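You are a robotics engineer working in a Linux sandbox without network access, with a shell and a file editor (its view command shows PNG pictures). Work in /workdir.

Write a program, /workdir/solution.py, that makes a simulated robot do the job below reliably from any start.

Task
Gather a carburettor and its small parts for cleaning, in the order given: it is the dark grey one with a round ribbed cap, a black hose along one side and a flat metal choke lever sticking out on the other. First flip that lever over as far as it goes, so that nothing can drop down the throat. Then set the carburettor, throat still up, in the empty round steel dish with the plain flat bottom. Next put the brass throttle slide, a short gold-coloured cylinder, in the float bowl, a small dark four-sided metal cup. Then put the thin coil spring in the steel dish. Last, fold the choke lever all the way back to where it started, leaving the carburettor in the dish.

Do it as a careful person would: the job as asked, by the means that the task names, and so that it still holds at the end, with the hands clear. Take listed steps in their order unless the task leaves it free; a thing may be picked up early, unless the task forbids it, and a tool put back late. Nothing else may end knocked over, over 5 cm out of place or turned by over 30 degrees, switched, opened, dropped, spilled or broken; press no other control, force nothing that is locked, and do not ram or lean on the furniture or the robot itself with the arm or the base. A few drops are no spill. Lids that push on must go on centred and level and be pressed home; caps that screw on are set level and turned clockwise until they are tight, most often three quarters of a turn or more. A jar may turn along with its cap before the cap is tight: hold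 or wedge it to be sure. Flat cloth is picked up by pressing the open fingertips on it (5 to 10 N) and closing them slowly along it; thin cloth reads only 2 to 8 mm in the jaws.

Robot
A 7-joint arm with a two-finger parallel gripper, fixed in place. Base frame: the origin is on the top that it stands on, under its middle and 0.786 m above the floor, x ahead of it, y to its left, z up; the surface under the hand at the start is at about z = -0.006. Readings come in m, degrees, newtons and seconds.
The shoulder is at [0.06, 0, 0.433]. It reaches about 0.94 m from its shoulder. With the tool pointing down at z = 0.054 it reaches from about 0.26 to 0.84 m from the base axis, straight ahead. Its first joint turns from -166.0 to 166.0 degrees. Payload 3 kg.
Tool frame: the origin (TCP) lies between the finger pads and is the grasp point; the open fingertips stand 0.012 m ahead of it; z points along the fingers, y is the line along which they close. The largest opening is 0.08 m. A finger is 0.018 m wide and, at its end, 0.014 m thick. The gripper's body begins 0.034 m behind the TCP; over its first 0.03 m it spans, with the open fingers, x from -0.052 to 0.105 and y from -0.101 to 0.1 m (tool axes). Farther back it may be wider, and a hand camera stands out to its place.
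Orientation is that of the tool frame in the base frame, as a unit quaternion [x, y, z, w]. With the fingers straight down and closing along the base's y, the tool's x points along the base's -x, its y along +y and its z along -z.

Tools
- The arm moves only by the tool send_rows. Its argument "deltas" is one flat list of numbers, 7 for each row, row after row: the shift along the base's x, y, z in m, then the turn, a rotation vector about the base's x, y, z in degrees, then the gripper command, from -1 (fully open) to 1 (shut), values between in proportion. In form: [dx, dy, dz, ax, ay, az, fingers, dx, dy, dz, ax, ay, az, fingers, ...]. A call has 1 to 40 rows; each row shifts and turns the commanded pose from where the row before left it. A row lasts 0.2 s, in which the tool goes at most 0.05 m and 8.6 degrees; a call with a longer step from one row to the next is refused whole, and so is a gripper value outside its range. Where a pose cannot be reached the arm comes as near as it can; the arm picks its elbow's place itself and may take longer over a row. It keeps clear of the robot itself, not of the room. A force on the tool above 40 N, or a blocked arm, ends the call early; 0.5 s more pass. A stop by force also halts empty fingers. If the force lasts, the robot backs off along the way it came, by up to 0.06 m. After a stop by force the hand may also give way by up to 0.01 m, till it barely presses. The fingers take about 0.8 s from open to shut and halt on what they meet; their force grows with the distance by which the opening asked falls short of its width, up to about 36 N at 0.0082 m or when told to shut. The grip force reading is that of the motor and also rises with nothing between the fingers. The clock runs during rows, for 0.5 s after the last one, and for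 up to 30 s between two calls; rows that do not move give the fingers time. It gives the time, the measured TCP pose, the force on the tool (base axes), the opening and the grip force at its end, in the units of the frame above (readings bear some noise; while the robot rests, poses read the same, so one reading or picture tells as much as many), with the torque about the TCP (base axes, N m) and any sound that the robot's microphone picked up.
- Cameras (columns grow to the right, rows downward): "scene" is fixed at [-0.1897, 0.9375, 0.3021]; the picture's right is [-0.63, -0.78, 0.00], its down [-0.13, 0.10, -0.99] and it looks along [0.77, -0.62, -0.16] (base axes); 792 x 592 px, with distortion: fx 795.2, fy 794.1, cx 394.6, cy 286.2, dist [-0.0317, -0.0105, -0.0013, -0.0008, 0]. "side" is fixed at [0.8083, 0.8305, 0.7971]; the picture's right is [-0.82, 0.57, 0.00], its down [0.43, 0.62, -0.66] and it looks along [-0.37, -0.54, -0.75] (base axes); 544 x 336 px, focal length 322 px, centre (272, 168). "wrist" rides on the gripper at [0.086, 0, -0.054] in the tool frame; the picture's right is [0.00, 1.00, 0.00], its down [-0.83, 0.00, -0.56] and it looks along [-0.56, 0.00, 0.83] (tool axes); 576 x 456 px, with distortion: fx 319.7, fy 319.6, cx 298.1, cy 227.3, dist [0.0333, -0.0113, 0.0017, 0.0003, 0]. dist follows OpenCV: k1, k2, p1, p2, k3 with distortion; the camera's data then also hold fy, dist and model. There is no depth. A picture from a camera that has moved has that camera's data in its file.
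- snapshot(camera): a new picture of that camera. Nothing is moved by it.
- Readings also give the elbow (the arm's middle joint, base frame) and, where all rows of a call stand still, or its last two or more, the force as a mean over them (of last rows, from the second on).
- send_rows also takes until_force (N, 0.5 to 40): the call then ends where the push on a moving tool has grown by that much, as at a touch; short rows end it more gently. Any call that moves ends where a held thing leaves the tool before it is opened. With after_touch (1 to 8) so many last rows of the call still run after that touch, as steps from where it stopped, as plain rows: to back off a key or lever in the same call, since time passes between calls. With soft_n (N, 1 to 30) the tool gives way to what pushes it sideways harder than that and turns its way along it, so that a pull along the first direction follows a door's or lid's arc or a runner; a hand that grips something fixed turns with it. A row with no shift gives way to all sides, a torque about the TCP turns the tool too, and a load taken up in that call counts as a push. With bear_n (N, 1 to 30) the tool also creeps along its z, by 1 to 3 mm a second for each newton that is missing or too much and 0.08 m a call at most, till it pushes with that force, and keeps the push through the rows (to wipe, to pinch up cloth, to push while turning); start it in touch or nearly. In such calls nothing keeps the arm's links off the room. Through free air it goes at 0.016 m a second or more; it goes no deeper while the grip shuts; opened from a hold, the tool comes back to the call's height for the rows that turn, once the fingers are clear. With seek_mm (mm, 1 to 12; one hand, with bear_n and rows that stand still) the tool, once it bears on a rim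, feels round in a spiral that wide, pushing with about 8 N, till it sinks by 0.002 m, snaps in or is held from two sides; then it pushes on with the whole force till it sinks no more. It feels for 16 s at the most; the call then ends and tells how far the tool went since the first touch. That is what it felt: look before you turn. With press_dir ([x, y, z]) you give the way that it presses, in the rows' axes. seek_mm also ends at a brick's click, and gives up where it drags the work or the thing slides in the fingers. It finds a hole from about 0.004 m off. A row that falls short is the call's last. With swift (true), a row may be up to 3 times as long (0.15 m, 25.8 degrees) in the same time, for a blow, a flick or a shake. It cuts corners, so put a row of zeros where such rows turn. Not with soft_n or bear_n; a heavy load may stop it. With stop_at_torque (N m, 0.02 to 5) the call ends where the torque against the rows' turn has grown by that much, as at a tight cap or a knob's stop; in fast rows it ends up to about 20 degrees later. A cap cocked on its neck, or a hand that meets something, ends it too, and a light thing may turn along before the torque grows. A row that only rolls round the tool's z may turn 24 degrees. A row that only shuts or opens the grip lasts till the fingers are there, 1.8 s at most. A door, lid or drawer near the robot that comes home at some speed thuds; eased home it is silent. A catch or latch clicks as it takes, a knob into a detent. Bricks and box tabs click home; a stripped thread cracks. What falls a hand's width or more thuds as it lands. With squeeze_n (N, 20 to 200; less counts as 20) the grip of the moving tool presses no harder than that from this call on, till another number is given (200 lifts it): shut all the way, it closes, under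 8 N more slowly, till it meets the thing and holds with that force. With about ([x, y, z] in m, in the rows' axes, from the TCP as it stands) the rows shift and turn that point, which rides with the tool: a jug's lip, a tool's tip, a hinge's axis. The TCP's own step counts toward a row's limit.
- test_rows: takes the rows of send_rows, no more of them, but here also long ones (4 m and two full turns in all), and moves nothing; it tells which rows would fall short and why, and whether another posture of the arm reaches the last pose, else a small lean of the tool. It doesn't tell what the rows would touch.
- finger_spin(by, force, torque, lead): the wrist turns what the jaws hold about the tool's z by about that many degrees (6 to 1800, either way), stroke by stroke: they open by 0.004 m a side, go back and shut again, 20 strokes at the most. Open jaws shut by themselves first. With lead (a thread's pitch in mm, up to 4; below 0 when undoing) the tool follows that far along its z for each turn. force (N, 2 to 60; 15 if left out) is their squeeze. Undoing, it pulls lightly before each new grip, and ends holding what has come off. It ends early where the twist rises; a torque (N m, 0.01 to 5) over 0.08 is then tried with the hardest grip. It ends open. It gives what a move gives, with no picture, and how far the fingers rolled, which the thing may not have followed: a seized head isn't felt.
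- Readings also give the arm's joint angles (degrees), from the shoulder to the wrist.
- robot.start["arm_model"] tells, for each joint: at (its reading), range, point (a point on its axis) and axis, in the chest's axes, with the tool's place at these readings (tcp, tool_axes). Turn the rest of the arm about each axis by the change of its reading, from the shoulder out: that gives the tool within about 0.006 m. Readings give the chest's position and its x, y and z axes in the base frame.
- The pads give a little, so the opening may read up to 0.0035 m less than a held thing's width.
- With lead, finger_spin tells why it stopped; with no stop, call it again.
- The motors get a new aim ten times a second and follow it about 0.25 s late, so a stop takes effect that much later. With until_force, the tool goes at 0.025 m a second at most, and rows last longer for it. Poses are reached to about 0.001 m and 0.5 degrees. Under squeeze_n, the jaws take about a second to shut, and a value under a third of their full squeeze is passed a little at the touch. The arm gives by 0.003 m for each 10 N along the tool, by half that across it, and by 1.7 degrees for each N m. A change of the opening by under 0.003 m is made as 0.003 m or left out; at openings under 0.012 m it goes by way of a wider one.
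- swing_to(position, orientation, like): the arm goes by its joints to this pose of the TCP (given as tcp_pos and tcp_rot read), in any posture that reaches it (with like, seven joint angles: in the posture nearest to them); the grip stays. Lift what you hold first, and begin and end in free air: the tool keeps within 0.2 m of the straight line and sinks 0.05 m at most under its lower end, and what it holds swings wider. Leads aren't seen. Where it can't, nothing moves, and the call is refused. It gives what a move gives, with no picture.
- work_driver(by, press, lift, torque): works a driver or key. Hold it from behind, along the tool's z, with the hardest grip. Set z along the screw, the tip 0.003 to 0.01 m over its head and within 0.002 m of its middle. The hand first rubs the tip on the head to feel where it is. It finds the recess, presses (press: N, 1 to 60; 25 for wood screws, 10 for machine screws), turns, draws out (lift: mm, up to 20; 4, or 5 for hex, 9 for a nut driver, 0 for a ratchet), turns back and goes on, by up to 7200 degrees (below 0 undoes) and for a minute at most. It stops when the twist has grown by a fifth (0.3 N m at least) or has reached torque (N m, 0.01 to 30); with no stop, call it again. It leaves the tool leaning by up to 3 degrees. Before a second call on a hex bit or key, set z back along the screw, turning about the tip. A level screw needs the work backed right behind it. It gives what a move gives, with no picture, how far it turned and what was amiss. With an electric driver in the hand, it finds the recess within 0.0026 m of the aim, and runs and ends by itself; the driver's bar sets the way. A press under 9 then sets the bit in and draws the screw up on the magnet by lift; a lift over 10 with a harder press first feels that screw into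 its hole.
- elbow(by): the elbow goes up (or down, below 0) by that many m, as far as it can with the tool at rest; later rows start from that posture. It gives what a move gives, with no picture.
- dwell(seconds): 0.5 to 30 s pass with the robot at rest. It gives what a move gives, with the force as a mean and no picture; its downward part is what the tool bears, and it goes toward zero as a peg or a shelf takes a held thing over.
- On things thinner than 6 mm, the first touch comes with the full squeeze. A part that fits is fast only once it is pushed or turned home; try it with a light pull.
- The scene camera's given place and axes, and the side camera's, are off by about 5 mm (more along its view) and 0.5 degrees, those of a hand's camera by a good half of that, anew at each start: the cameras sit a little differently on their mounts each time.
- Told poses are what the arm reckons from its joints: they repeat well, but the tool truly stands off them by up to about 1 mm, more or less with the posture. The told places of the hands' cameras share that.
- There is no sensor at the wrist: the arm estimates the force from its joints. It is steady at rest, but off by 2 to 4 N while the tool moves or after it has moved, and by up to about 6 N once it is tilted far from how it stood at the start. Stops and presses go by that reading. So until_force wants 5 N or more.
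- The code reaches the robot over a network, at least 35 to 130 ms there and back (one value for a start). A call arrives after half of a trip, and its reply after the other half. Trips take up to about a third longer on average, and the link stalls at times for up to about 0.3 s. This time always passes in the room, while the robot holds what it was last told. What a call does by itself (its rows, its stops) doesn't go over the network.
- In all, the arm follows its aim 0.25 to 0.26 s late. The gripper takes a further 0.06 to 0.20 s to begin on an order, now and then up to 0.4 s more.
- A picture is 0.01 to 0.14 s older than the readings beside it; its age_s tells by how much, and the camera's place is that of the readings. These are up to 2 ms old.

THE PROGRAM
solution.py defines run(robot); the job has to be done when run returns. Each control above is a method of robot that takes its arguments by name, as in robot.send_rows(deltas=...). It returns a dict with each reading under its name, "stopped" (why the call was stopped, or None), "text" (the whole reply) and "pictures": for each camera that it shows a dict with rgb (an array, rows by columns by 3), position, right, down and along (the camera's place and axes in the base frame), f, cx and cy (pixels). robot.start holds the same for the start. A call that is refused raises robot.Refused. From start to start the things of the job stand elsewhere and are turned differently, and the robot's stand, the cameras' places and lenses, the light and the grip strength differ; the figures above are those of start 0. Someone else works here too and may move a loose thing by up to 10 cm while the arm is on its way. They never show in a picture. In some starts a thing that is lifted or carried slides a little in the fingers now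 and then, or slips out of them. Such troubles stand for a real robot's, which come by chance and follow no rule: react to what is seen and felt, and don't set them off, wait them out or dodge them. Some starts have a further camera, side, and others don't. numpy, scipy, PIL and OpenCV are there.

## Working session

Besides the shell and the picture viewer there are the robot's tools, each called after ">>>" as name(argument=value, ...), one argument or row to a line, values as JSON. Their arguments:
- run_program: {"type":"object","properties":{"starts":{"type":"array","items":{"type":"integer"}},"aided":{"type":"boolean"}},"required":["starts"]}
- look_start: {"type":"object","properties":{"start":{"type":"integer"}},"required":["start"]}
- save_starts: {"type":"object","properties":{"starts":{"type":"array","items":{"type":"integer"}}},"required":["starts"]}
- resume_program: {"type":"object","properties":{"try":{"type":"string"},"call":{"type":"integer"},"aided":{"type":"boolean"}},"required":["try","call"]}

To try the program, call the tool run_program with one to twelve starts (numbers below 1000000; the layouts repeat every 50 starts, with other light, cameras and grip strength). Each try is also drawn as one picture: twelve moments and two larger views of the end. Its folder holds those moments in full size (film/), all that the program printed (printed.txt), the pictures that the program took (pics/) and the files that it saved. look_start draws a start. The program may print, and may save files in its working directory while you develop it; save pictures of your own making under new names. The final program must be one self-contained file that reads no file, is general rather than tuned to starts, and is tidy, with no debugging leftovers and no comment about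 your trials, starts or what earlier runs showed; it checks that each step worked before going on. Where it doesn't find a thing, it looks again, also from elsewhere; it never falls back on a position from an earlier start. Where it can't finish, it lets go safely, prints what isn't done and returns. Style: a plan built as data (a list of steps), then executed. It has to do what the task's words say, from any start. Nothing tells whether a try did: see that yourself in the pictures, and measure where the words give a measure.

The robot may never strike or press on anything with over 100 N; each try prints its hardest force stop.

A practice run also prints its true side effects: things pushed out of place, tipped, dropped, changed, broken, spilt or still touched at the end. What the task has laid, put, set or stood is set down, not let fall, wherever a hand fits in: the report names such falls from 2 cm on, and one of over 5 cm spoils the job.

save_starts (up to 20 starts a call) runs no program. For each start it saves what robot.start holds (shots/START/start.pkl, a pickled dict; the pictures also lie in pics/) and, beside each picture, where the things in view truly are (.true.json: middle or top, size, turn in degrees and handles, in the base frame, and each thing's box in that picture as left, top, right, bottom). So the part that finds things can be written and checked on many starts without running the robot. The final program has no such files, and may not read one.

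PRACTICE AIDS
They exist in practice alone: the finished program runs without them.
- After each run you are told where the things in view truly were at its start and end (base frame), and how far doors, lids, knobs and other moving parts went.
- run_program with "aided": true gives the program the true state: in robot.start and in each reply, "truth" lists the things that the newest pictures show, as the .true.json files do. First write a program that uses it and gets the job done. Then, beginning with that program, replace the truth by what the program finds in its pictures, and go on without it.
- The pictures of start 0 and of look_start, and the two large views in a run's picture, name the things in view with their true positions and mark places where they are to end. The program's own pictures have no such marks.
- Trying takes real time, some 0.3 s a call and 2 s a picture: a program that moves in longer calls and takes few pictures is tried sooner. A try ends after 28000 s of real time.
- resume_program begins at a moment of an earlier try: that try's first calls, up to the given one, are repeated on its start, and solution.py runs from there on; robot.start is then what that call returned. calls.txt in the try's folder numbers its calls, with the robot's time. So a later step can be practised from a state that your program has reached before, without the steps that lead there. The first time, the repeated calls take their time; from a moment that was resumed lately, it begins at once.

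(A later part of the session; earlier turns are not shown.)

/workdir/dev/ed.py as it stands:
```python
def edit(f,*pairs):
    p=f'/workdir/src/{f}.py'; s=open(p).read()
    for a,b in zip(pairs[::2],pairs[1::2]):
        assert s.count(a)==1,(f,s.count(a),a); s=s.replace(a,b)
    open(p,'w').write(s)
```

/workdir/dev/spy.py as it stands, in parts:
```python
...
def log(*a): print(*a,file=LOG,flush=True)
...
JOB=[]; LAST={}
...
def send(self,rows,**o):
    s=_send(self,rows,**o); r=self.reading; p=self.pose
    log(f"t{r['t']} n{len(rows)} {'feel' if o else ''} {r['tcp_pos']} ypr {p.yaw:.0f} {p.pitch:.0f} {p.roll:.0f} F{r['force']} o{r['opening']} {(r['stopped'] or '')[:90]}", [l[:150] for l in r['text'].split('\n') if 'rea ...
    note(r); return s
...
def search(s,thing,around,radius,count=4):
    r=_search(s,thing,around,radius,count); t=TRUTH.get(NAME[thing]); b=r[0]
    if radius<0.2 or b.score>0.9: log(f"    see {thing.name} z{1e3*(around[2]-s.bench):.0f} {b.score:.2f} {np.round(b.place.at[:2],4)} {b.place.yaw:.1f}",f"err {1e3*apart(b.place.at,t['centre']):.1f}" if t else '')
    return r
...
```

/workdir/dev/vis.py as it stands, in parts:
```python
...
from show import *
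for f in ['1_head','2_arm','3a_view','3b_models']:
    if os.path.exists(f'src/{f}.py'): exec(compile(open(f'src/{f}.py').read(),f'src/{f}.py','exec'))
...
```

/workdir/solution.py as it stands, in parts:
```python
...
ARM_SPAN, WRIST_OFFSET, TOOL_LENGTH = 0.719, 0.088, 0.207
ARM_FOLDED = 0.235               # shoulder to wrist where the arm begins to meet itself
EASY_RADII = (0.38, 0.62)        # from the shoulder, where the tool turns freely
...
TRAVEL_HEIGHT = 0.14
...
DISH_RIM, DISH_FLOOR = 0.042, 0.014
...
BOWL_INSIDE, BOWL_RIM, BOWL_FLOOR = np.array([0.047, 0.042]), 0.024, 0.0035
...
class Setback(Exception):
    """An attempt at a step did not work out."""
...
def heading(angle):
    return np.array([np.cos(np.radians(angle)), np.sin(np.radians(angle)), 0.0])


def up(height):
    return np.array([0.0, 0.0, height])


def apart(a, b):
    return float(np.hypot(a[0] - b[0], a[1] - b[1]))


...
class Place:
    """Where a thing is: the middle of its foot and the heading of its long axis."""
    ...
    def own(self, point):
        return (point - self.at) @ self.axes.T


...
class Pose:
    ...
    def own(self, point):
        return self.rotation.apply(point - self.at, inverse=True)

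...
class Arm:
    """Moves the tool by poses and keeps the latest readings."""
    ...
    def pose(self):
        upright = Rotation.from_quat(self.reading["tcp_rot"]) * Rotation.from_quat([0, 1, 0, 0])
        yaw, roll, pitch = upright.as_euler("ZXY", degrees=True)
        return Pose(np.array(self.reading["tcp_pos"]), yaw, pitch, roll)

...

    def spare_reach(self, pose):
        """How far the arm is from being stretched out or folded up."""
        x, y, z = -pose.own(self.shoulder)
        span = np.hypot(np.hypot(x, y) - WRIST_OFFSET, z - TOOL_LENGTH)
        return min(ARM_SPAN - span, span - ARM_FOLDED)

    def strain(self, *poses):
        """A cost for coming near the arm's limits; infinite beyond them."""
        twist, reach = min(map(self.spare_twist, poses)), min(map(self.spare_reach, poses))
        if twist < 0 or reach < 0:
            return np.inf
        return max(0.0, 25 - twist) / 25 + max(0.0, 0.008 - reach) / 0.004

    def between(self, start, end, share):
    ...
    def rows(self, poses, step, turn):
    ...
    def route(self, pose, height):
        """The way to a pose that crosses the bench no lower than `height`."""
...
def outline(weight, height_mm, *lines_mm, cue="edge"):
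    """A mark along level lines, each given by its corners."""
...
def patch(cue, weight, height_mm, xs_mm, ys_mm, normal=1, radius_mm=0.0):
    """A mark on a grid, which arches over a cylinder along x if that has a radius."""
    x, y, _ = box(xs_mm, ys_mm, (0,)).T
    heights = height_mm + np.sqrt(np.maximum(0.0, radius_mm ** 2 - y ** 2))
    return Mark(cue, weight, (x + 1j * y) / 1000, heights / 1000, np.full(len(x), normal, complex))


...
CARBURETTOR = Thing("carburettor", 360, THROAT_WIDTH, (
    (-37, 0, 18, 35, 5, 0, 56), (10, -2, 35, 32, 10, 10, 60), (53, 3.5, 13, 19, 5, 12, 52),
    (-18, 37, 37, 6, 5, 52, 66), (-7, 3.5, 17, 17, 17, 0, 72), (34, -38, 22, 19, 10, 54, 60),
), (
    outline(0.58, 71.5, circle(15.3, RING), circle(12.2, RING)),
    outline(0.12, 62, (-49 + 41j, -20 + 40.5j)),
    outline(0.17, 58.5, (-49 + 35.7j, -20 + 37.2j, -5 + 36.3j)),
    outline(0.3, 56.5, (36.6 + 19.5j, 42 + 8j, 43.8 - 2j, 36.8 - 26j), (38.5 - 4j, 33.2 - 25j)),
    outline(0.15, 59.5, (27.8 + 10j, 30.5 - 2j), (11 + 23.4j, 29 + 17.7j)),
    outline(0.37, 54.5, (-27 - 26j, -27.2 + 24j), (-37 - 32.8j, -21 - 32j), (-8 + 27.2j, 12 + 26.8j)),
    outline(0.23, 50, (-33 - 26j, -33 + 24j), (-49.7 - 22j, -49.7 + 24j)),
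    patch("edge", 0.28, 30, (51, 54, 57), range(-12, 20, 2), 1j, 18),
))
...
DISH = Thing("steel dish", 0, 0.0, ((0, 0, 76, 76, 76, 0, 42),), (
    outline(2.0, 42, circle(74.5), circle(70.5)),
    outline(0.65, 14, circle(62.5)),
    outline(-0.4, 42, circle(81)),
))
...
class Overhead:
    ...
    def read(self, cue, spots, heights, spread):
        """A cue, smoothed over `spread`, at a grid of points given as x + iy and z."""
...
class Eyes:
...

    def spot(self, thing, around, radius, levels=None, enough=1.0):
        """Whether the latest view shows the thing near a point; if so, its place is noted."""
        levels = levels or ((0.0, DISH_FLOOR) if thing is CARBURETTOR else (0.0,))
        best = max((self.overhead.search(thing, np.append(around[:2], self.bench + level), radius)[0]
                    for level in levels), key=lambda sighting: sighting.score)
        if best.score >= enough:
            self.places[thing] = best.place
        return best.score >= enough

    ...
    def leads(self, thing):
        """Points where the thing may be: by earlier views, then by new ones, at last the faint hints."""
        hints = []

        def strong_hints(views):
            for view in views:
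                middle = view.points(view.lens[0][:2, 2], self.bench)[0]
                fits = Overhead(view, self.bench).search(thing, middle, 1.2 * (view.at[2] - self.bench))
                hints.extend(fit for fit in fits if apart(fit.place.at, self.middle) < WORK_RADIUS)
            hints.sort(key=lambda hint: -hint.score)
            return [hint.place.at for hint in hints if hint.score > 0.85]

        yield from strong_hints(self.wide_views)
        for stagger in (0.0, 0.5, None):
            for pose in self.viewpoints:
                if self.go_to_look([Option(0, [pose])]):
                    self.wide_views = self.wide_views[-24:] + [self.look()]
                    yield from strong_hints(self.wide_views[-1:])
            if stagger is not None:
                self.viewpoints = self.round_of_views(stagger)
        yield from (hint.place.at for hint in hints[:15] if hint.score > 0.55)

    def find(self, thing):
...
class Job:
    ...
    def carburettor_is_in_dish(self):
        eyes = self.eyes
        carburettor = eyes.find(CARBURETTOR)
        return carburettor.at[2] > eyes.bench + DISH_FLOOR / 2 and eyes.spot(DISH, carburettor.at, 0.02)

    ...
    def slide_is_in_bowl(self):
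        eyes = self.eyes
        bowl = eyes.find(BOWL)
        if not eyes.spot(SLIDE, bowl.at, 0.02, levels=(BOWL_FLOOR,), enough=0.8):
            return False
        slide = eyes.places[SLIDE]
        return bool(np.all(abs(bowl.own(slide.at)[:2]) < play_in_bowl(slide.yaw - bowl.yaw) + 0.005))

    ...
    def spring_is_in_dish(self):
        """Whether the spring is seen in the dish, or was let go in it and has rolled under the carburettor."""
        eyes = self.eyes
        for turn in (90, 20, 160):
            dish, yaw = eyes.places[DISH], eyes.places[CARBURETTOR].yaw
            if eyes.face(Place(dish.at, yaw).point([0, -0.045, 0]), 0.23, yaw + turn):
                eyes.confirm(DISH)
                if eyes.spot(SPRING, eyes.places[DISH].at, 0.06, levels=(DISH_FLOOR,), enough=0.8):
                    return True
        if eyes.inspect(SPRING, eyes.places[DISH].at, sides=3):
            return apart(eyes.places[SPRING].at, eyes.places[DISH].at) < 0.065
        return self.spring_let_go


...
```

```bash
cd /workdir && python3 - <<'E'
import sys; sys.path.insert(0,'dev')
from ed import edit
edit('1_head',"ARM_FOLDED = 0.235               # shoulder to wrist where the arm begins to meet itself","ARM_FOLDED = 0.235               # shoulder to wrist where the arm begins to be cramped")
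edit('2_arm','''    def spare_reach(self, pose):
        """How far the arm is from being stretched out or folded up."""
        x, y, z = -pose.own(self.shoulder)
        span = np.hypot(np.hypot(x, y) - WRIST_OFFSET, z - TOOL_LENGTH)
        return min(ARM_SPAN - span, span - ARM_FOLDED)
''','''    def span(self, pose):
        x, y, z = -pose.own(self.shoulder)
        return np.hypot(np.hypot(x, y) - WRIST_OFFSET, z - TOOL_LENGTH)

    def spare_reach(self, pose):
        """How far the arm is from being stretched out or cramped."""
        return min(ARM_SPAN - self.span(pose), self.span(pose) - ARM_FOLDED)
''','''        twist, reach = min(map(self.spare_twist, poses)), min(map(self.spare_reach, poses))
        if twist < 0 or reach < 0:
            return np.inf
        return max(0.0, 25 - twist) / 25 + max(0.0, 0.008 - reach) / 0.004
''','''        spans = [self.span(pose) for pose in poses]
        twist, reach, cramp = min(map(self.spare_twist, poses)), ARM_SPAN - max(spans), ARM_FOLDED - min(spans)
        if twist < 0 or reach < 0 or cramp > 0.08:
            return np.inf
        return max(0.0, 25 - twist) / 25 + max(0.0, 0.008 - reach) / 0.004 + max(0.0, 0.008 + cramp) / 0.01
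''')
edit('3c_eyes','''levels=None, enough=1.0):''','''level=0.0, enough=1.0):''','''        levels = levels or ((0.0, DISH_FLOOR) if thing is CARBURETTOR else (0.0,))
        best = max((self.overhead.search(thing, np.append(around[:2], self.bench + level), radius)[0]
                    for level in levels), key=lambda sighting: sighting.score)
''','''        best = self.overhead.search(thing, np.append(around[:2], self.bench + level), radius)[0]
        if thing is CARBURETTOR and self.spot(DISH, best.place.at, 0.03):
            best = self.overhead.search(thing, best.place.at + up(DISH_FLOOR), 0.03)[0]
''','''        """Points where the thing may be: by earlier views, then by new ones, at last the faint hints."""
        hints = []

        def strong_hints(views):
''','''        """Points where the thing may be, by earlier views and then by new ones; faint hints come last."""
        hints = []

        def hints_over(score, views=()):
''',"hint.score > 0.85]","hint.score > score][:10]","""        yield from strong_hints(self.wide_views)
        for stagger in (0.0, 0.5, None):
""","""        yield from hints_over(1.0, self.wide_views)
        for faint, stagger in ((1.0, 0.0), (0.85, 0.5), (0.6, None)):
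""","""                    yield from strong_hints(self.wide_views[-1:])
""","""                    yield from hints_over(1.0, self.wide_views[-1:])
            yield from hints_over(faint)
""","""        yield from (hint.place.at for hint in hints[:15] if hint.score > 0.55)
""","")
edit('3b_models',"outline(0.58, 71.5","outline(0.52, 71.5","outline(0.12, 62","outline(0.11, 62","outline(0.17, 58.5","outline(0.15, 58.5",
"outline(0.3, 56.5","outline(0.27, 56.5","outline(0.15, 59.5","outline(0.14, 59.5","outline(0.37, 54.5","outline(0.33, 54.5","outline(0.23, 50","outline(0.21, 50",
'patch("edge", 0.28, 30','patch("edge", 0.25, 30')
edit('4_job',"and eyes.spot(DISH, carburettor.at, 0.02)","and apart(carburettor.at, eyes.places[DISH].at) < 0.022","levels=(BOWL_FLOOR,)","level=BOWL_FLOOR","levels=(DISH_FLOOR,)","level=DISH_FLOOR")
E
cat > dev/fault.py <<'E'
# dev only: the program's own hand lets go on the way, and its beliefs are falsified
RNG=[]; DONE=set()
def rng():
    if not RNG: RNG.append(np.random.default_rng(int(abs(JOB[0].arm.robot.start['tcp_pos'][0])*1e4)+SEED))
    return RNG[0]
_approach=Job.approach
def approach(s,thing,options,*a,**k):
    key=('move',thing.name,sys._getframe(1).f_code.co_name)
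    if 'move' in FAULTS and key not in DONE:
        DONE.add(key); p=s.eyes.places[thing]; d=rng().uniform(0.04,0.1)*heading(rng().uniform(0,360)); t=rng().uniform(-25,25)
        s.eyes.places[thing]=Place(p.at+d,p.yaw+t); log('FAULT belief',thing.name,np.round(d,3),round(t))
    return _approach(s,thing,options,*a,**k)
Job.approach=approach
_travel=Arm.travel
def travel(s,pose,height=TRAVEL_HEIGHT):
    h=JOB[0].hold
    if h and h.thing.name.split()[-1] in FAULTS and ('drop',h.thing.name) not in DONE:
        DONE.add(('drop',h.thing.name)); rows=s.rows(s.route(pose,height),0.0315,5.6); k=int(rng().uniform(0,1)*len(rows)); log('FAULT drop',h.thing.name,k,len(rows))
        tail=(rows[k:k+3]+3*[[0]*7])[:3]
        s.send(rows[:k]+[r[:6]+[1-2*(h.thing.width+0.008)/0.08] for r in tail]); raise Setback('injected drop')
    return _travel(s,pose,height)
Arm.travel=travel
E
cat > build.sh <<'E'
python3 - "$@" <<'P'
import sys
parts=[open(f'src/{f}.py').read().strip('\n') for f in '1_head 2_arm 3a_view 3b_models 3c_eyes 4_job 5_plan'.split()]
if 'spy' in sys.argv: parts.append(open('dev/spy.py').read())
if sys.argv[2:]: parts.append(f'SEED={sys.argv[2]}; FAULTS={sys.argv[3:]}\n'+open('dev/fault.py').read())
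open('solution.py','w').write('\n\n\n'.join(parts)+'\n')
P
python3 -c "import solution" && wc -l solution.py
E
sh build.sh spy 1 move slide spring
```

```text
1247 solution.py
```

>>> run_program(
  starts=[39,52,56,61,70,77],
  aided=true,
)

```text
start 39: the program ran to its end; ended at 280 s after 222 calls; force stops 0; side effects: none; picture: runs/017_start39/film.png
truly, at the start (base frame, m): choke lever middle [0.311, 0.38, 0.052], turned to 0.0 degrees (shut 0.0, open 50.0); lever-choke carburettor middle [0.288, 0.413, 0.031], turned 92.0 degrees; steel parts dish middle [0.363, 0.055, 0.016], turned 105.0 degrees; brass throttle slide middle [0.369, 0.698, 0.003], turned 98.0 degrees; large float bowl middle [0.34, 0.584, 0.007], turned 80.0 degrees; throttle spring middle [0.266, 0.565, 0.0], turned -151.0 degrees; choke plate middle [0.282, 0.417, 0.052], turned to 0.0 degrees (shut 0.0, open 85.0); ribbed carburettor cap middle [0.344, 0.418, 0.027], turned 92.0 degrees; idle screw middle [0.318, 0.445, 0.035], turned to 0.0 degrees (shut 0.0, open 720.0); slide in the throat middle [0.291, 0.417, 0.027], slid to 0.0 (shut 0.0, open 0.001); paper offcut middle [0.041, 0.448, 0.018], its own corners [[0.08, 0.402, 0.011], [0.045, 0.496, -0.005], [0.021, 0.483, 0.014], [0.016, 0.407, 0.052]], 100% lying open; wire brush middle [0.22, 0.01, 0.015], turned 95.0 degrees; white wrapping paper middle [-0.006, 0.323, 0.015], its own corners [[0.064, 0.259, -0.005], [0.081, 0.386, 0.001], [-0.057, 0.403, 0.036], [-0.079, 0.244, 0.001]], 100% lying open; clutch pulley middle [-0.01, 0.409, 0.016], turned 92.0 degrees
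truly, at the end (base frame, m): choke lever middle [0.356, 0.024, 0.066], turned to 0.0 degrees (shut 0.0, open 50.0); lever-choke carburettor middle [0.373, 0.06, 0.045], turned 33.0 degrees; steel parts dish middle [0.362, 0.054, 0.016], turned 103.0 degrees; brass throttle slide middle [0.341, 0.584, 0.006], turned 80.0 degrees; large float bowl middle [0.34, 0.584, 0.007], turned 80.0 degrees; throttle spring middle [0.327, 0.02, 0.014], turned -48.0 degrees; choke plate middle [0.373, 0.068, 0.066], turned to 0.0 degrees (shut 0.0, open 85.0); idle screw middle [0.416, 0.051, 0.049], turned to 0.0 degrees (shut 0.0, open 720.0); slide in the throat middle [0.378, 0.059, 0.041], slid to 0.0 (shut 0.0, open 0.001); ribbed carburettor cap middle [0.406, 0.015, 0.041], turned 33.0 degrees; wire brush middle [0.22, 0.01, 0.015], turned 95.0 degrees; small cleaning brush middle [0.157, -0.032, 0.003], turned 100.0 degrees
truly, parts that move: choke lever turns from 0 (shut) to 50 (open) degrees: 0 at the start, 0 to 50 on the way, 0 at the end; choke plate turns from 0 (shut) to 85 (open) degrees: 0 at the start, 0 to 85 on the way, 0 at the end; idle screw turns from 0 (shut) to 720 (open) degrees: 0 at the start, 0 to 0 on the way, 0 at the end; slide in the throat slides from 0 (shut) to 1 (open) mm: 0 at the start, 0 to 0 on the way, 0 at the end
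put the throttle slide in the float bowl: injected drop
put the spring in the steel dish: injected drop
All steps are done.

start 52: the program ran to its end; ended at 258 s after 226 calls; force stops 0; side effects: none; picture: runs/017_start52/film.png
truly, at the start (base frame, m): choke lever middle [0.484, 0.036, 0.047], turned to 0.0 degrees (shut 0.0, open 50.0); lever-choke carburettor middle [0.49, 0.076, 0.026], turned 49.0 degrees; steel parts dish middle [0.295, -0.284, 0.011], turned -153.0 degrees; brass throttle slide middle [0.648, 0.356, -0.001], turned 55.0 degrees; large float bowl middle [0.654, 0.124, 0.002], turned -145.0 degrees; throttle spring middle [0.347, 0.498, -0.004], turned -146.0 degrees; ribbed carburettor cap middle [0.534, 0.041, 0.022], turned 49.0 degrees; choke plate middle [0.488, 0.084, 0.047], turned to 0.0 degrees (shut 0.0, open 85.0); idle screw middle [0.533, 0.079, 0.03], turned to 0.0 degrees (shut 0.0, open 720.0); wire brush middle [0.165, -0.172, 0.01], turned 52.0 degrees
truly, at the end (base frame, m): choke lever middle [0.298, -0.314, 0.061], turned to 0.0 degrees (shut 0.0, open 50.0); lever-choke carburettor middle [0.303, -0.274, 0.04], turned 50.0 degrees; steel parts dish middle [0.295, -0.284, 0.011], turned -154.0 degrees; brass throttle slide middle [0.653, 0.124, 0.002], turned 36.0 degrees; large float bowl middle [0.654, 0.124, 0.002], turned -145.0 degrees; throttle spring middle [0.275, -0.313, 0.009], turned 161.0 degrees; choke plate middle [0.301, -0.267, 0.061], turned to 0.0 degrees (shut 0.0, open 85.0); idle screw middle [0.347, -0.271, 0.044], turned to 0.0 degrees (shut 0.0, open 720.0); slide in the throat middle [0.308, -0.274, 0.036], slid to 0.0 (shut 0.0, open 0.001); ribbed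 carburettor cap middle [0.348, -0.309, 0.036], turned 50.0 degrees; wire brush middle [0.165, -0.172, 0.01], turned 52.0 degrees; small cleaning brush middle [0.089, -0.16, -0.001], turned 57.0 degrees
truly, parts that move: choke lever turns from 0 (shut) to 50 (open) degrees: 0 at the start, 0 to 50 on the way, 0 at the end; choke plate turns from 0 (shut) to 85 (open) degrees: 0 at the start, 0 to 85 on the way, 0 at the end; idle screw turns from 0 (shut) to 720 (open) degrees: 0 at the start, 0 to 0 on the way, 0 at the end; slide in the throat slides from 0 (shut) to 1 (open) mm: 0 at the start, 0 to 0 on the way, 0 at the end
put the throttle slide in the float bowl: injected drop
put the spring in the steel dish: injected drop
All steps are done.

start 56: the program ran to its end; ended at 295 s after 266 calls; force stops 0; side effects: none; picture: runs/017_start56/film.png
truly, at the start (base frame, m): choke lever middle [0.483, 0.329, 0.054], turned to 0.0 degrees (shut 0.0, open 50.0); lever-choke carburettor middle [0.472, 0.29, 0.033], turned -137.0 degrees; steel parts dish middle [0.473, 0.512, 0.018], turned -122.0 degrees; brass throttle slide middle [0.579, 0.005, 0.005], turned 68.0 degrees; large float bowl middle [0.337, 0.355, 0.009], turned 104.0 degrees; throttle spring middle [0.509, 0.035, 0.002], turned 71.0 degrees; ribbed carburettor cap middle [0.433, 0.33, 0.029], turned -137.0 degrees; idle screw middle [0.429, 0.293, 0.037], turned to 0.0 degrees (shut 0.0, open 720.0); choke plate middle [0.474, 0.282, 0.054], turned to 0.0 degrees (shut 0.0, open 85.0)
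truly, at the end (base frame, m): choke lever middle [0.477, 0.543, 0.068], turned to 0.0 degrees (shut 0.0, open 50.0); lever-choke carburettor middle [0.466, 0.504, 0.047], turned -138.0 degrees; steel parts dish middle [0.474, 0.511, 0.018], turned -123.0 degrees; brass throttle slide middle [0.338, 0.356, 0.009], turned 104.0 degrees; large float bowl middle [0.337, 0.355, 0.009], turned 104.0 degrees; throttle spring middle [0.502, 0.552, 0.016], turned 142.0 degrees; choke plate middle [0.468, 0.496, 0.068], turned to 0.0 degrees (shut 0.0, open 85.0); idle screw middle [0.423, 0.507, 0.051], turned to 0.0 degrees (shut 0.0, open 720.0); slide in the throat middle [0.461, 0.504, 0.043], slid to 0.0 (shut 0.0, open 0.001); ribbed carburettor cap middle [0.427, 0.544, 0.043], turned -138.0 degrees; wire brush middle [0.824, 0.498, 0.017], turned -134.0 degrees
truly, parts that move: choke lever turns from 0 (shut) to 50 (open) degrees: 0 at the start, 0 to 50 on the way, 0 at the end; idle screw turns from 0 (shut) to 720 (open) degrees: 0 at the start, 0 to 0 on the way, 0 at the end; choke plate turns from 0 (shut) to 85 (open) degrees: 0 at the start, 0 to 85 on the way, 0 at the end; slide in the throat slides from 0 (shut) to 1 (open) mm: 0 at the start, 0 to 0 on the way, 0 at the end
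flip the choke lever over: the carburettor is no longer seen where it was
put the throttle slide in the float bowl: injected drop
put the spring in the steel dish: the arm can't get at the steel dish
put the spring in the steel dish: injected drop
All steps are done.

start 61: the program ran to its end; ended at 271 s after 227 calls; force stops 0; side effects: none; picture: runs/017_start61/film.png
truly, at the start (base frame, m): choke lever middle [0.376, 0.364, 0.049], turned to 0.0 degrees (shut 0.0, open 50.0); lever-choke carburettor middle [0.357, 0.4, 0.027], turned 86.0 degrees; steel parts dish middle [0.4, -0.015, 0.012], turned 6.0 degrees; brass throttle slide middle [0.289, 0.529, 0.0], turned 118.0 degrees; large float bowl middle [0.362, 0.785, 0.003], turned -156.0 degrees; throttle spring middle [0.24, 0.577, -0.003], turned -79.0 degrees; ribbed carburettor cap middle [0.413, 0.398, 0.023], turned 86.0 degrees; idle screw middle [0.39, 0.428, 0.031], turned to 0.0 degrees (shut 0.0, open 720.0); wire brush middle [0.247, 0.006, 0.011], turned 89.0 degrees
truly, at the end (base frame, m): choke lever middle [0.421, -0.041, 0.063], turned to 0.0 degrees (shut 0.0, open 50.0); lever-choke carburettor middle [0.401, -0.005, 0.041], turned 88.0 degrees; steel parts dish middle [0.401, -0.018, 0.012], turned 5.0 degrees; brass throttle slide middle [0.359, 0.787, 0.003], turned -136.0 degrees; large float bowl middle [0.36, 0.786, 0.003], turned -155.0 degrees; throttle spring middle [0.403, -0.064, 0.01], turned -174.0 degrees; choke plate middle [0.395, -0.001, 0.062], turned to 0.0 degrees (shut 0.0, open 85.0); idle screw middle [0.434, 0.023, 0.045], turned to 0.0 degrees (shut 0.0, open 720.0); slide in the throat middle [0.405, -0.002, 0.037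], slid to 0.0 (shut 0.0, open 0.001); ribbed carburettor cap middle [0.457, -0.006, 0.037], turned 88.0 degrees; wire brush middle [0.247, 0.006, 0.011], turned 89.0 degrees; small cleaning brush middle [0.18, -0.03, 0.0], turned 94.0 degrees
truly, parts that move: choke lever turns from 0 (shut) to 50 (open) degrees: 0 at the start, 0 to 50 on the way, 0 at the end; idle screw turns from 0 (shut) to 720 (open) degrees: 0 at the start, 0 to 0 on the way, 0 at the end; choke plate turns from 0 (shut) to 85 (open) degrees: 0 at the start, 0 to 85 on the way, 0 at the end; slide in the throat slides from 0 (shut) to 1 (open) mm: 0 at the start, 0 to 0 on the way, 0 at the end
flip the choke lever over: the carburettor is no longer seen where it was
put the throttle slide in the float bowl: injected drop
put the spring in the steel dish: injected drop
All steps are done.

start 70: the program ran to its end; ended at 271 s after 238 calls; force stops 0; side effects: none; picture: runs/017_start70/film.png
truly, at the start (base frame, m): choke lever middle [0.415, 0.367, 0.054], turned to 0.0 degrees (shut 0.0, open 50.0); lever-choke carburettor middle [0.407, 0.327, 0.033], turned -133.0 degrees; steel parts dish middle [0.512, 0.452, 0.018], turned 54.0 degrees; brass throttle slide middle [0.423, 0.021, 0.005], turned -175.0 degrees; large float bowl middle [0.33, 0.276, 0.009], turned -31.0 degrees; throttle spring middle [0.303, 0.038, 0.002], turned 54.0 degrees; ribbed carburettor cap middle [0.365, 0.364, 0.029], turned -133.0 degrees; idle screw middle [0.363, 0.327, 0.037], turned to 0.0 degrees (shut 0.0, open 720.0); choke plate middle [0.409, 0.319, 0.054], turned to 0.0 degrees (shut 0.0, open 85.0)
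truly, at the end (base frame, m): choke lever middle [0.508, 0.482, 0.068], turned to 0.0 degrees (shut 0.0, open 50.0); lever-choke carburettor middle [0.503, 0.442, 0.047], turned -130.0 degrees; steel parts dish middle [0.512, 0.452, 0.018], turned 54.0 degrees; brass throttle slide middle [0.332, 0.281, 0.009], turned 149.0 degrees; large float bowl middle [0.33, 0.276, 0.009], turned -31.0 degrees; throttle spring middle [0.541, 0.49, 0.016], turned 146.0 degrees; choke plate middle [0.505, 0.435, 0.068], turned to 0.0 degrees (shut 0.0, open 85.0); idle screw middle [0.459, 0.439, 0.051], turned to 0.0 degrees (shut 0.0, open 720.0); slide in the throat middle [0.498, 0.442, 0.043], slid to -0.0 (shut 0.0, open 0.001); ribbed carburettor cap middle [0.458, 0.476, 0.043], turned -130.0 degrees; wire brush middle [0.743, 0.56, 0.017], turned -130.0 degrees; paper offcut middle [0.555, 0.125, 0.021], its own corners [[0.561, 0.186, 0.013], [0.518, 0.095, -0.003], [0.544, 0.087, 0.017], [0.602, 0.137, 0.054]], 100% lying open; white wrapping paper middle [0.677, 0.18, 0.017], its own corners [[0.674, 0.275, -0.003], [0.572, 0.198, 0.004], [0.656, 0.088, 0.038], [0.785, 0.183, 0.003]], 100% lying open; clutch pulley middle [0.619, 0.117, 0.018], turned -133.0 degrees; small cleaning brush middle [0.817, 0.545, 0.005], turned -125.0 degrees
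truly, parts that move: choke lever turns from 0 (shut) to 50 (open) degrees: 0 at the start, 0 to 50 on the way, 0 at the end; idle screw turns from 0 (shut) to 720 (open) degrees: 0 at the start, 0 to 0 on the way, 0 at the end; choke plate turns from 0 (shut) to 85 (open) degrees: 0 at the start, 0 to 85 on the way, 0 at the end; slide in the throat slides from 0 (shut) to 1 (open) mm: 0 at the start, 0 to 0 on the way, -0 at the end
flip the choke lever over: the carburettor is no longer seen where it was
put the throttle slide in the float bowl: injected drop
put the spring in the steel dish: the spring is no longer seen where it was
put the spring in the steel dish: injected drop
All steps are done.

start 77: the program ran to its end; ended at 421 s after 467 calls; force stops 0; side effects: none; picture: runs/017_start77/film.png
truly, at the start (base frame, m): choke lever middle [0.358, 0.316, 0.057], turned to 0.0 degrees (shut 0.0, open 50.0); lever-choke carburettor middle [0.338, 0.351, 0.036], turned 88.0 degrees; steel parts dish middle [0.46, 0.185, 0.021], turned -60.0 degrees; brass throttle slide middle [0.241, 0.659, 0.008], turned 60.0 degrees; large float bowl middle [0.393, 0.46, 0.012], turned -76.0 degrees; throttle spring middle [0.277, 0.581, 0.005], turned 97.0 degrees; choke plate middle [0.332, 0.356, 0.057], turned to 0.0 degrees (shut 0.0, open 85.0); paper offcut middle [0.094, 0.406, 0.023], its own corners [[0.129, 0.357, 0.016], [0.102, 0.453, 0.0], [0.078, 0.442, 0.019], [0.066, 0.367, 0.057]], 100% lying open; idle screw middle [0.371, 0.38, 0.04], turned to 0.0 degrees (shut 0.0, open 720.0); clutch pulley middle [0.041, 0.37, 0.021], turned 88.0 degrees; ribbed carburettor cap middle [0.394, 0.351, 0.032], turned 88.0 degrees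; white wrapping paper middle [0.037, 0.285, 0.02], its own corners [[0.102, 0.215, 0.0], [0.129, 0.341, 0.006], [-0.007, 0.368, 0.041], [-0.042, 0.212, 0.006]], 100% lying open; variator ramp plate middle [-0.1, 0.298, 0.006], turned 96.0 degrees; steel pulley bush middle [-0.151, 0.333, 0.02], turned 88.0 degrees; flat paper towel middle [0.105, 0.831, 0.0], its own corners [[0.178, 0.731, 0.0], [0.214, 0.914, 0.0], [0.04, 0.911, 0.009], [-0.005, 0.762, 0.0]], 100% lying open
truly, at the end (base frame, m): choke lever middle [0.503, 0.169, 0.071], turned to 50.0 degrees (shut 0.0, open 50.0); lever-choke carburettor middle [0.458, 0.192, 0.05], turned 101.0 degrees; steel parts dish middle [0.46, 0.185, 0.021], turned -60.0 degrees; brass throttle slide middle [0.272, 0.639, 0.018], turned -110.0 degrees; large float bowl middle [0.393, 0.46, 0.012], turned -76.0 degrees; throttle spring middle [0.277, 0.581, 0.005], turned 97.0 degrees; idle screw middle [0.483, 0.228, 0.054], turned to 0.0 degrees (shut 0.0, open 720.0); ribbed carburettor cap middle [0.512, 0.205, 0.046], turned 101.0 degrees; paper offcut middle [0.094, 0.406, 0.023], its own corners [[0.129, 0.357, 0.016], [0.102, 0.453, 0.0], [0.078, 0.442, 0.019], [0.066, 0.367, 0.057]], 100% lying open; clutch pulley middle [0.041, 0.37, 0.021], turned 88.0 degrees; white wrapping paper middle [0.037, 0.285, 0.02], its own corners [[0.102, 0.215, 0.0], [0.129, 0.341, 0.006], [-0.007, 0.368, 0.041], [-0.042, 0.212, 0.006]], 100% lying open
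truly, parts that move: choke lever turns from 0 (shut) to 50 (open) degrees: 0 at the start, 0 to 50 on the way, 50 at the end; choke plate turns from 0 (shut) to 85 (open) degrees: 0 at the start, 0 to 85 on the way, 85 at the end; idle screw turns from 0 (shut) to 720 (open) degrees: 0 at the start, 0 to 0 on the way, 0 at the end; slide in the throat slides from 0 (shut) to 1 (open) mm: 0 at the start, 0 to 0 on the way, 0 at the end; throttle drum turns from 0 (shut) to 75 (open) degrees: -0 at the start, -0 to -0 on the way, -0 at the end
put the throttle slide in the float bowl: injected drop
put the throttle slide in the float bowl: the throttle slide is nowhere to be seen
put the throttle slide in the float bowl: the throttle slide is nowhere to be seen
put the throttle slide in the float bowl: the throttle slide is nowhere to be seen
put the throttle slide in the float bowl: the throttle slide is nowhere to be seen
Not done: put the throttle slide in the float bowl; put the spring in the steel dish; fold the choke lever back
```

```bash
cd /workdir && cat build.sh && wc -l src/* && cat src/1_head.py src/2_arm.py
```

```text
python3 - "$@" <<'P'
import sys
parts=[open(f'src/{f}.py').read().strip('\n') for f in '1_head 2_arm 3a_view 3b_models 3c_eyes 4_job 5_plan'.split()]
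if 'spy' in sys.argv: parts.append(open('dev/spy.py').read())
if sys.argv[2:]: parts.append(f'SEED={sys.argv[2]}; FAULTS={sys.argv[3:]}\n'+open('dev/fault.py').read())
open('solution.py','w').write('\n\n\n'.join(parts)+'\n')
P
python3 -c "import solution" && wc -l solution.py
  124 src/1_head.py
  137 src/2_arm.py
  127 src/3a_view.py
  225 src/3b_models.py
  141 src/3c_eyes.py
  353 src/4_job.py
   46 src/5_plan.py
 1153 total
"""Gather a carburettor and its small parts for cleaning.

The job is the list PLAN at the end of this file. Each step looks with the hand camera,
acts, and checks its result; it is repeated a few times before the program gives up.
Lengths are in metres and angles in degrees, unless a name says mm.
"""
from contextlib import suppress
from dataclasses import dataclass, replace
from functools import cached_property
from itertools import combinations, product
from typing import Callable

import cv2
import numpy as np
from scipy.fft import fft2, fftfreq, ifft2, next_fast_len
from scipy.optimize import least_squares
from scipy.spatial.transform import Rotation

# The arm: shoulder to wrist when stretched, wrist to the tool's axis and along it to the TCP.
ARM_SPAN, WRIST_OFFSET, TOOL_LENGTH = 0.719, 0.088, 0.207
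ARM_FOLDED = 0.235               # shoulder to wrist where the arm begins to be cramped
EASY_RADII = (0.38, 0.62)        # from the shoulder, where the tool turns freely
YAW_RANGE = (-110, 200)          # the tool's yaw against the arm's own heading
MAX_OPENING = 0.08
TIP, PAD_HALF_WIDTH, FINGER_THICKNESS = 0.012, 0.009, 0.014
CAMERA_AT = np.array([0.086, 0.0, -0.054])
CAMERA_ALONG = np.array([-0.562, 0.0, 0.827])
TOUCH_FORCE = 6.0
HOVER = 0.09                     # height over a grip or a goal for the last look at it
TRAVEL_HEIGHT = 0.14
WORK_RADIUS = 0.63               # about the carburettor; farther out there may be walls and furniture
WORK_BEARING = 110               # to either side; farther round is the robot's own stand
BENCH_GUESS = -0.005             # the bench lies just under the robot's foot

# The carburettor: x runs from its middle to the cap, y to the hose, z up from its foot.
THROAT = np.array([-0.0068, 0.0037, 0.072])
THROAT_WIDTH = 0.032
PIVOT = np.array([0.0275, -0.0143, 0.057])
LEVER_HEADING, LEVER_TRAVEL, LEVER_GRIP_RADIUS = -106.0, 50.0, 0.032
DISH_RIM, DISH_FLOOR = 0.042, 0.014
DISH_MIDDLE = np.array([0.0, -0.008, 0.0])       # seen from the carburettor once it is in the dish
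BOWL_INSIDE, BOWL_RIM, BOWL_FLOOR = np.array([0.047, 0.042]), 0.024, 0.0035
SLIDE_LENGTH, SLIDE_WIDTH = 0.037, 0.017
SPRING_LENGTH, SPRING_WIDTH, SPRING_PITCH = 0.059, 0.0105, 0.00462


class Setback(Exception):
    """An attempt at a step did not work out."""


def wrap(angle):
    return (angle + 180.0) % 360.0 - 180.0


def heading(angle):
    return np.array([np.cos(np.radians(angle)), np.sin(np.radians(angle)), 0.0])


def up(height):
    return np.array([0.0, 0.0, height])


def apart(a, b):
    return float(np.hypot(a[0] - b[0], a[1] - b[1]))


def box(xs, ys, zs):
    return np.array(list(product(xs, ys, zs)), float)


@dataclass(frozen=True)
class Place:
    """Where a thing is: the middle of its foot and the heading of its long axis."""
    at: np.ndarray
    yaw: float

    @property
    def axes(self):
        return np.array([heading(self.yaw), heading(self.yaw + 90), up(1)])

    def point(self, own):
        return self.at + np.asarray(own) @ self.axes

    def own(self, point):
        return (point - self.at) @ self.axes.T


@dataclass(frozen=True)
class Pose:
    """A tool pose. The camera looks towards yaw; a positive pitch raises the camera's side."""
    at: np.ndarray
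    yaw: float
    pitch: float = 0.0
    roll: float = 0.0

    @cached_property
    def rotation(self):
        return Rotation.from_euler("ZXY", [self.yaw, self.roll, self.pitch + 180], degrees=True)

    def point(self, own):
        return self.at + self.rotation.apply(own)

    def own(self, point):
        return self.rotation.apply(point - self.at, inverse=True)

    def moved(self, shift):
        return replace(self, at=self.at + shift)

    def is_near(self, other):
        turn = np.degrees((self.rotation * other.rotation.inv()).magnitude())
        return np.linalg.norm(self.at - other.at) < 0.002 and turn < 1

    def putting(self, own, target):
        """The pose of the same orientation that has the tool's point `own` at `target`."""
        return self.moved(target - self.point(own))


@dataclass(frozen=True)
class Option:
    """One of several ways to do something: the tool's poses, and how wide the jaws open for it."""
    cost: float
    way: list
    opening: float = 0.0


# ---------------------------------------------------------------- moving

class Arm:
    """Moves the tool by poses and keeps the latest readings."""

    def __init__(self, robot):
        self.robot = robot
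        self.reading = robot.start
        self.width = robot.start["opening"]
        self.shoulder = np.add(robot.start["chest position"], robot.start["arm_model"]["point"][1])

    @property
    def pose(self):
        upright = Rotation.from_quat(self.reading["tcp_rot"]) * Rotation.from_quat([0, 1, 0, 0])
        yaw, roll, pitch = upright.as_euler("ZXY", degrees=True)
        return Pose(np.array(self.reading["tcp_pos"]), yaw, pitch, roll)

    @property
    def opening(self):
        return self.reading["opening"]

    def bearing(self, point):
        return np.degrees(np.arctan2(point[1] - self.shoulder[1], point[0] - self.shoulder[0]))

    def twist(self, pose):
        """The pose's yaw against the arm's heading, counted the way the last joint can turn."""
        middle = np.mean(YAW_RANGE)
        return middle + wrap(pose.yaw - self.bearing(pose.at) - middle)

    def spare_twist(self, pose):
        return min(self.twist(pose) - YAW_RANGE[0], YAW_RANGE[1] - self.twist(pose))

    def span(self, pose):
        x, y, z = -pose.own(self.shoulder)
        return np.hypot(np.hypot(x, y) - WRIST_OFFSET, z - TOOL_LENGTH)

    def spare_reach(self, pose):
        """How far the arm is from being stretched out or cramped."""
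        return min(ARM_SPAN - self.span(pose), self.span(pose) - ARM_FOLDED)

    def strain(self, *poses):
        """A cost for coming near the arm's limits; infinite beyond them."""
        spans = [self.span(pose) for pose in poses]
        twist, reach, cramp = min(map(self.spare_twist, poses)), ARM_SPAN - max(spans), ARM_FOLDED - min(spans)
        if twist < 0 or reach < 0 or cramp > 0.08:
            return np.inf
        return max(0.0, 25 - twist) / 25 + max(0.0, 0.008 - reach) / 0.004 + max(0.0, 0.008 + cramp) / 0.01

    def between(self, start, end, share):
        """A pose on the way from start to end, which curves round the robot's own body."""
        def terms(pose):
            return np.array([self.bearing(pose.at), apart(pose.at, self.shoulder), pose.at[2],
                             self.twist(pose), pose.pitch, pose.roll])
        bearing, radius, z, twist, pitch, roll = (1 - share) * terms(start) + share * terms(end)
        at = self.shoulder * [1, 1, 0] + radius * heading(bearing) + up(z)
        return Pose(at, bearing + twist, pitch, roll)

    def rows(self, poses, step, turn):
        rows, start = [], self.pose
        for end in poses:
            count = 1
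            while True:
                way = [self.between(start, end, share) for share in np.linspace(0, 1, count + 1)]
                shifts = np.diff([pose.at for pose in way], axis=0)
                turns = np.array([(b.rotation * a.rotation.inv()).as_rotvec(degrees=True)
                                  for a, b in zip(way, way[1:])])
                excess = max(np.linalg.norm(shifts, axis=1).max() / step,
                             np.linalg.norm(turns, axis=1).max() / turn)
                if excess <= 1:
                    break
                count = int(np.ceil(count * excess))
            rows += [[*shift, *spin, self.fingers()] for shift, spin in zip(shifts, turns)]
            start = end
        return rows

    def fingers(self):
        return float(np.clip(1 - 2 * self.width / MAX_OPENING, -1, 1))

    def send(self, rows, **options):
        """Runs the rows; tells whether they were stopped."""
        for first in range(0, len(rows), 40):
            self.reading = self.robot.send_rows(deltas=np.ravel(rows[first:first + 40]).tolist(), **options)
            if self.reading["stopped"]:
                return True
        return False

    def reaches(self, *poses):
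        rows = self.rows(poses, step=0.15, turn=45)
        return "in reach" in self.robot.test_rows(deltas=np.ravel(rows).tolist())["text"]

    def move(self, *poses, step=0.045, turn=8.0):
        if self.send(self.rows(poses, step, turn)):
            raise Setback(f"a move was stopped ({self.reading['stopped']})")
        if np.linalg.norm(self.pose.at - poses[-1].at) > 0.008:
            raise Setback("the arm fell short of a pose")

    def feel(self, *poses, step=0.003):
        """Moves slowly until something is touched; tells whether that happened."""
        return self.send(self.rows(poses, step, turn=4.0), until_force=TOUCH_FORCE)

    def rise(self, height, step=0.03):
        self.move(self.pose.moved(up(height)), step=step)

    def route(self, pose, height):
        """The way to a pose that crosses the bench no lower than `height`."""
        start, end = (one.moved(up(max(0.0, height - one.at[2]))) for one in (self.pose, pose))
        way = [start, end, pose]
        spare = [self.spare_reach(self.between(start, end, share)) for share in np.linspace(0, 1, 12)]
        if min(spare) < min(spare[0], spare[-1], 0.02) - 0.001:
            way[1:1] = [self.eased(start), self.eased(end)]
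        return [b for a, b in zip([self.pose] + way, way) if b is pose or not a.is_near(b)]

    def eased(self, pose):
        radius = apart(pose.at, self.shoulder)
        return pose.moved((np.clip(radius, *EASY_RADII) - radius) * heading(self.bearing(pose.at)))

    def travel(self, pose, height=TRAVEL_HEIGHT):
        pace = 0.7 if self.width == 0 else 1.0
        self.move(*self.route(pose, height), step=0.045 * pace, turn=8.0 * pace)

    def choose(self, options, height=TRAVEL_HEIGHT):
        """The cheapest option whose way the arm can go, if there is one."""
        def cost(option):
            turn = abs(self.twist(option.way[0]) - self.twist(self.pose))
            return option.cost + self.strain(*option.way) + turn / 500

        ranked = sorted(((cost(option), option) for option in options), key=lambda pair: pair[0])
        for total, option in ranked[:40]:
            if np.isfinite(total) and self.reaches(*self.route(option.way[0], height), *option.way[1:]):
                return option
        return None

    def grip(self, width):
        self.width = width
        self.send([[0.0] * 6 + [self.fingers()]])
```

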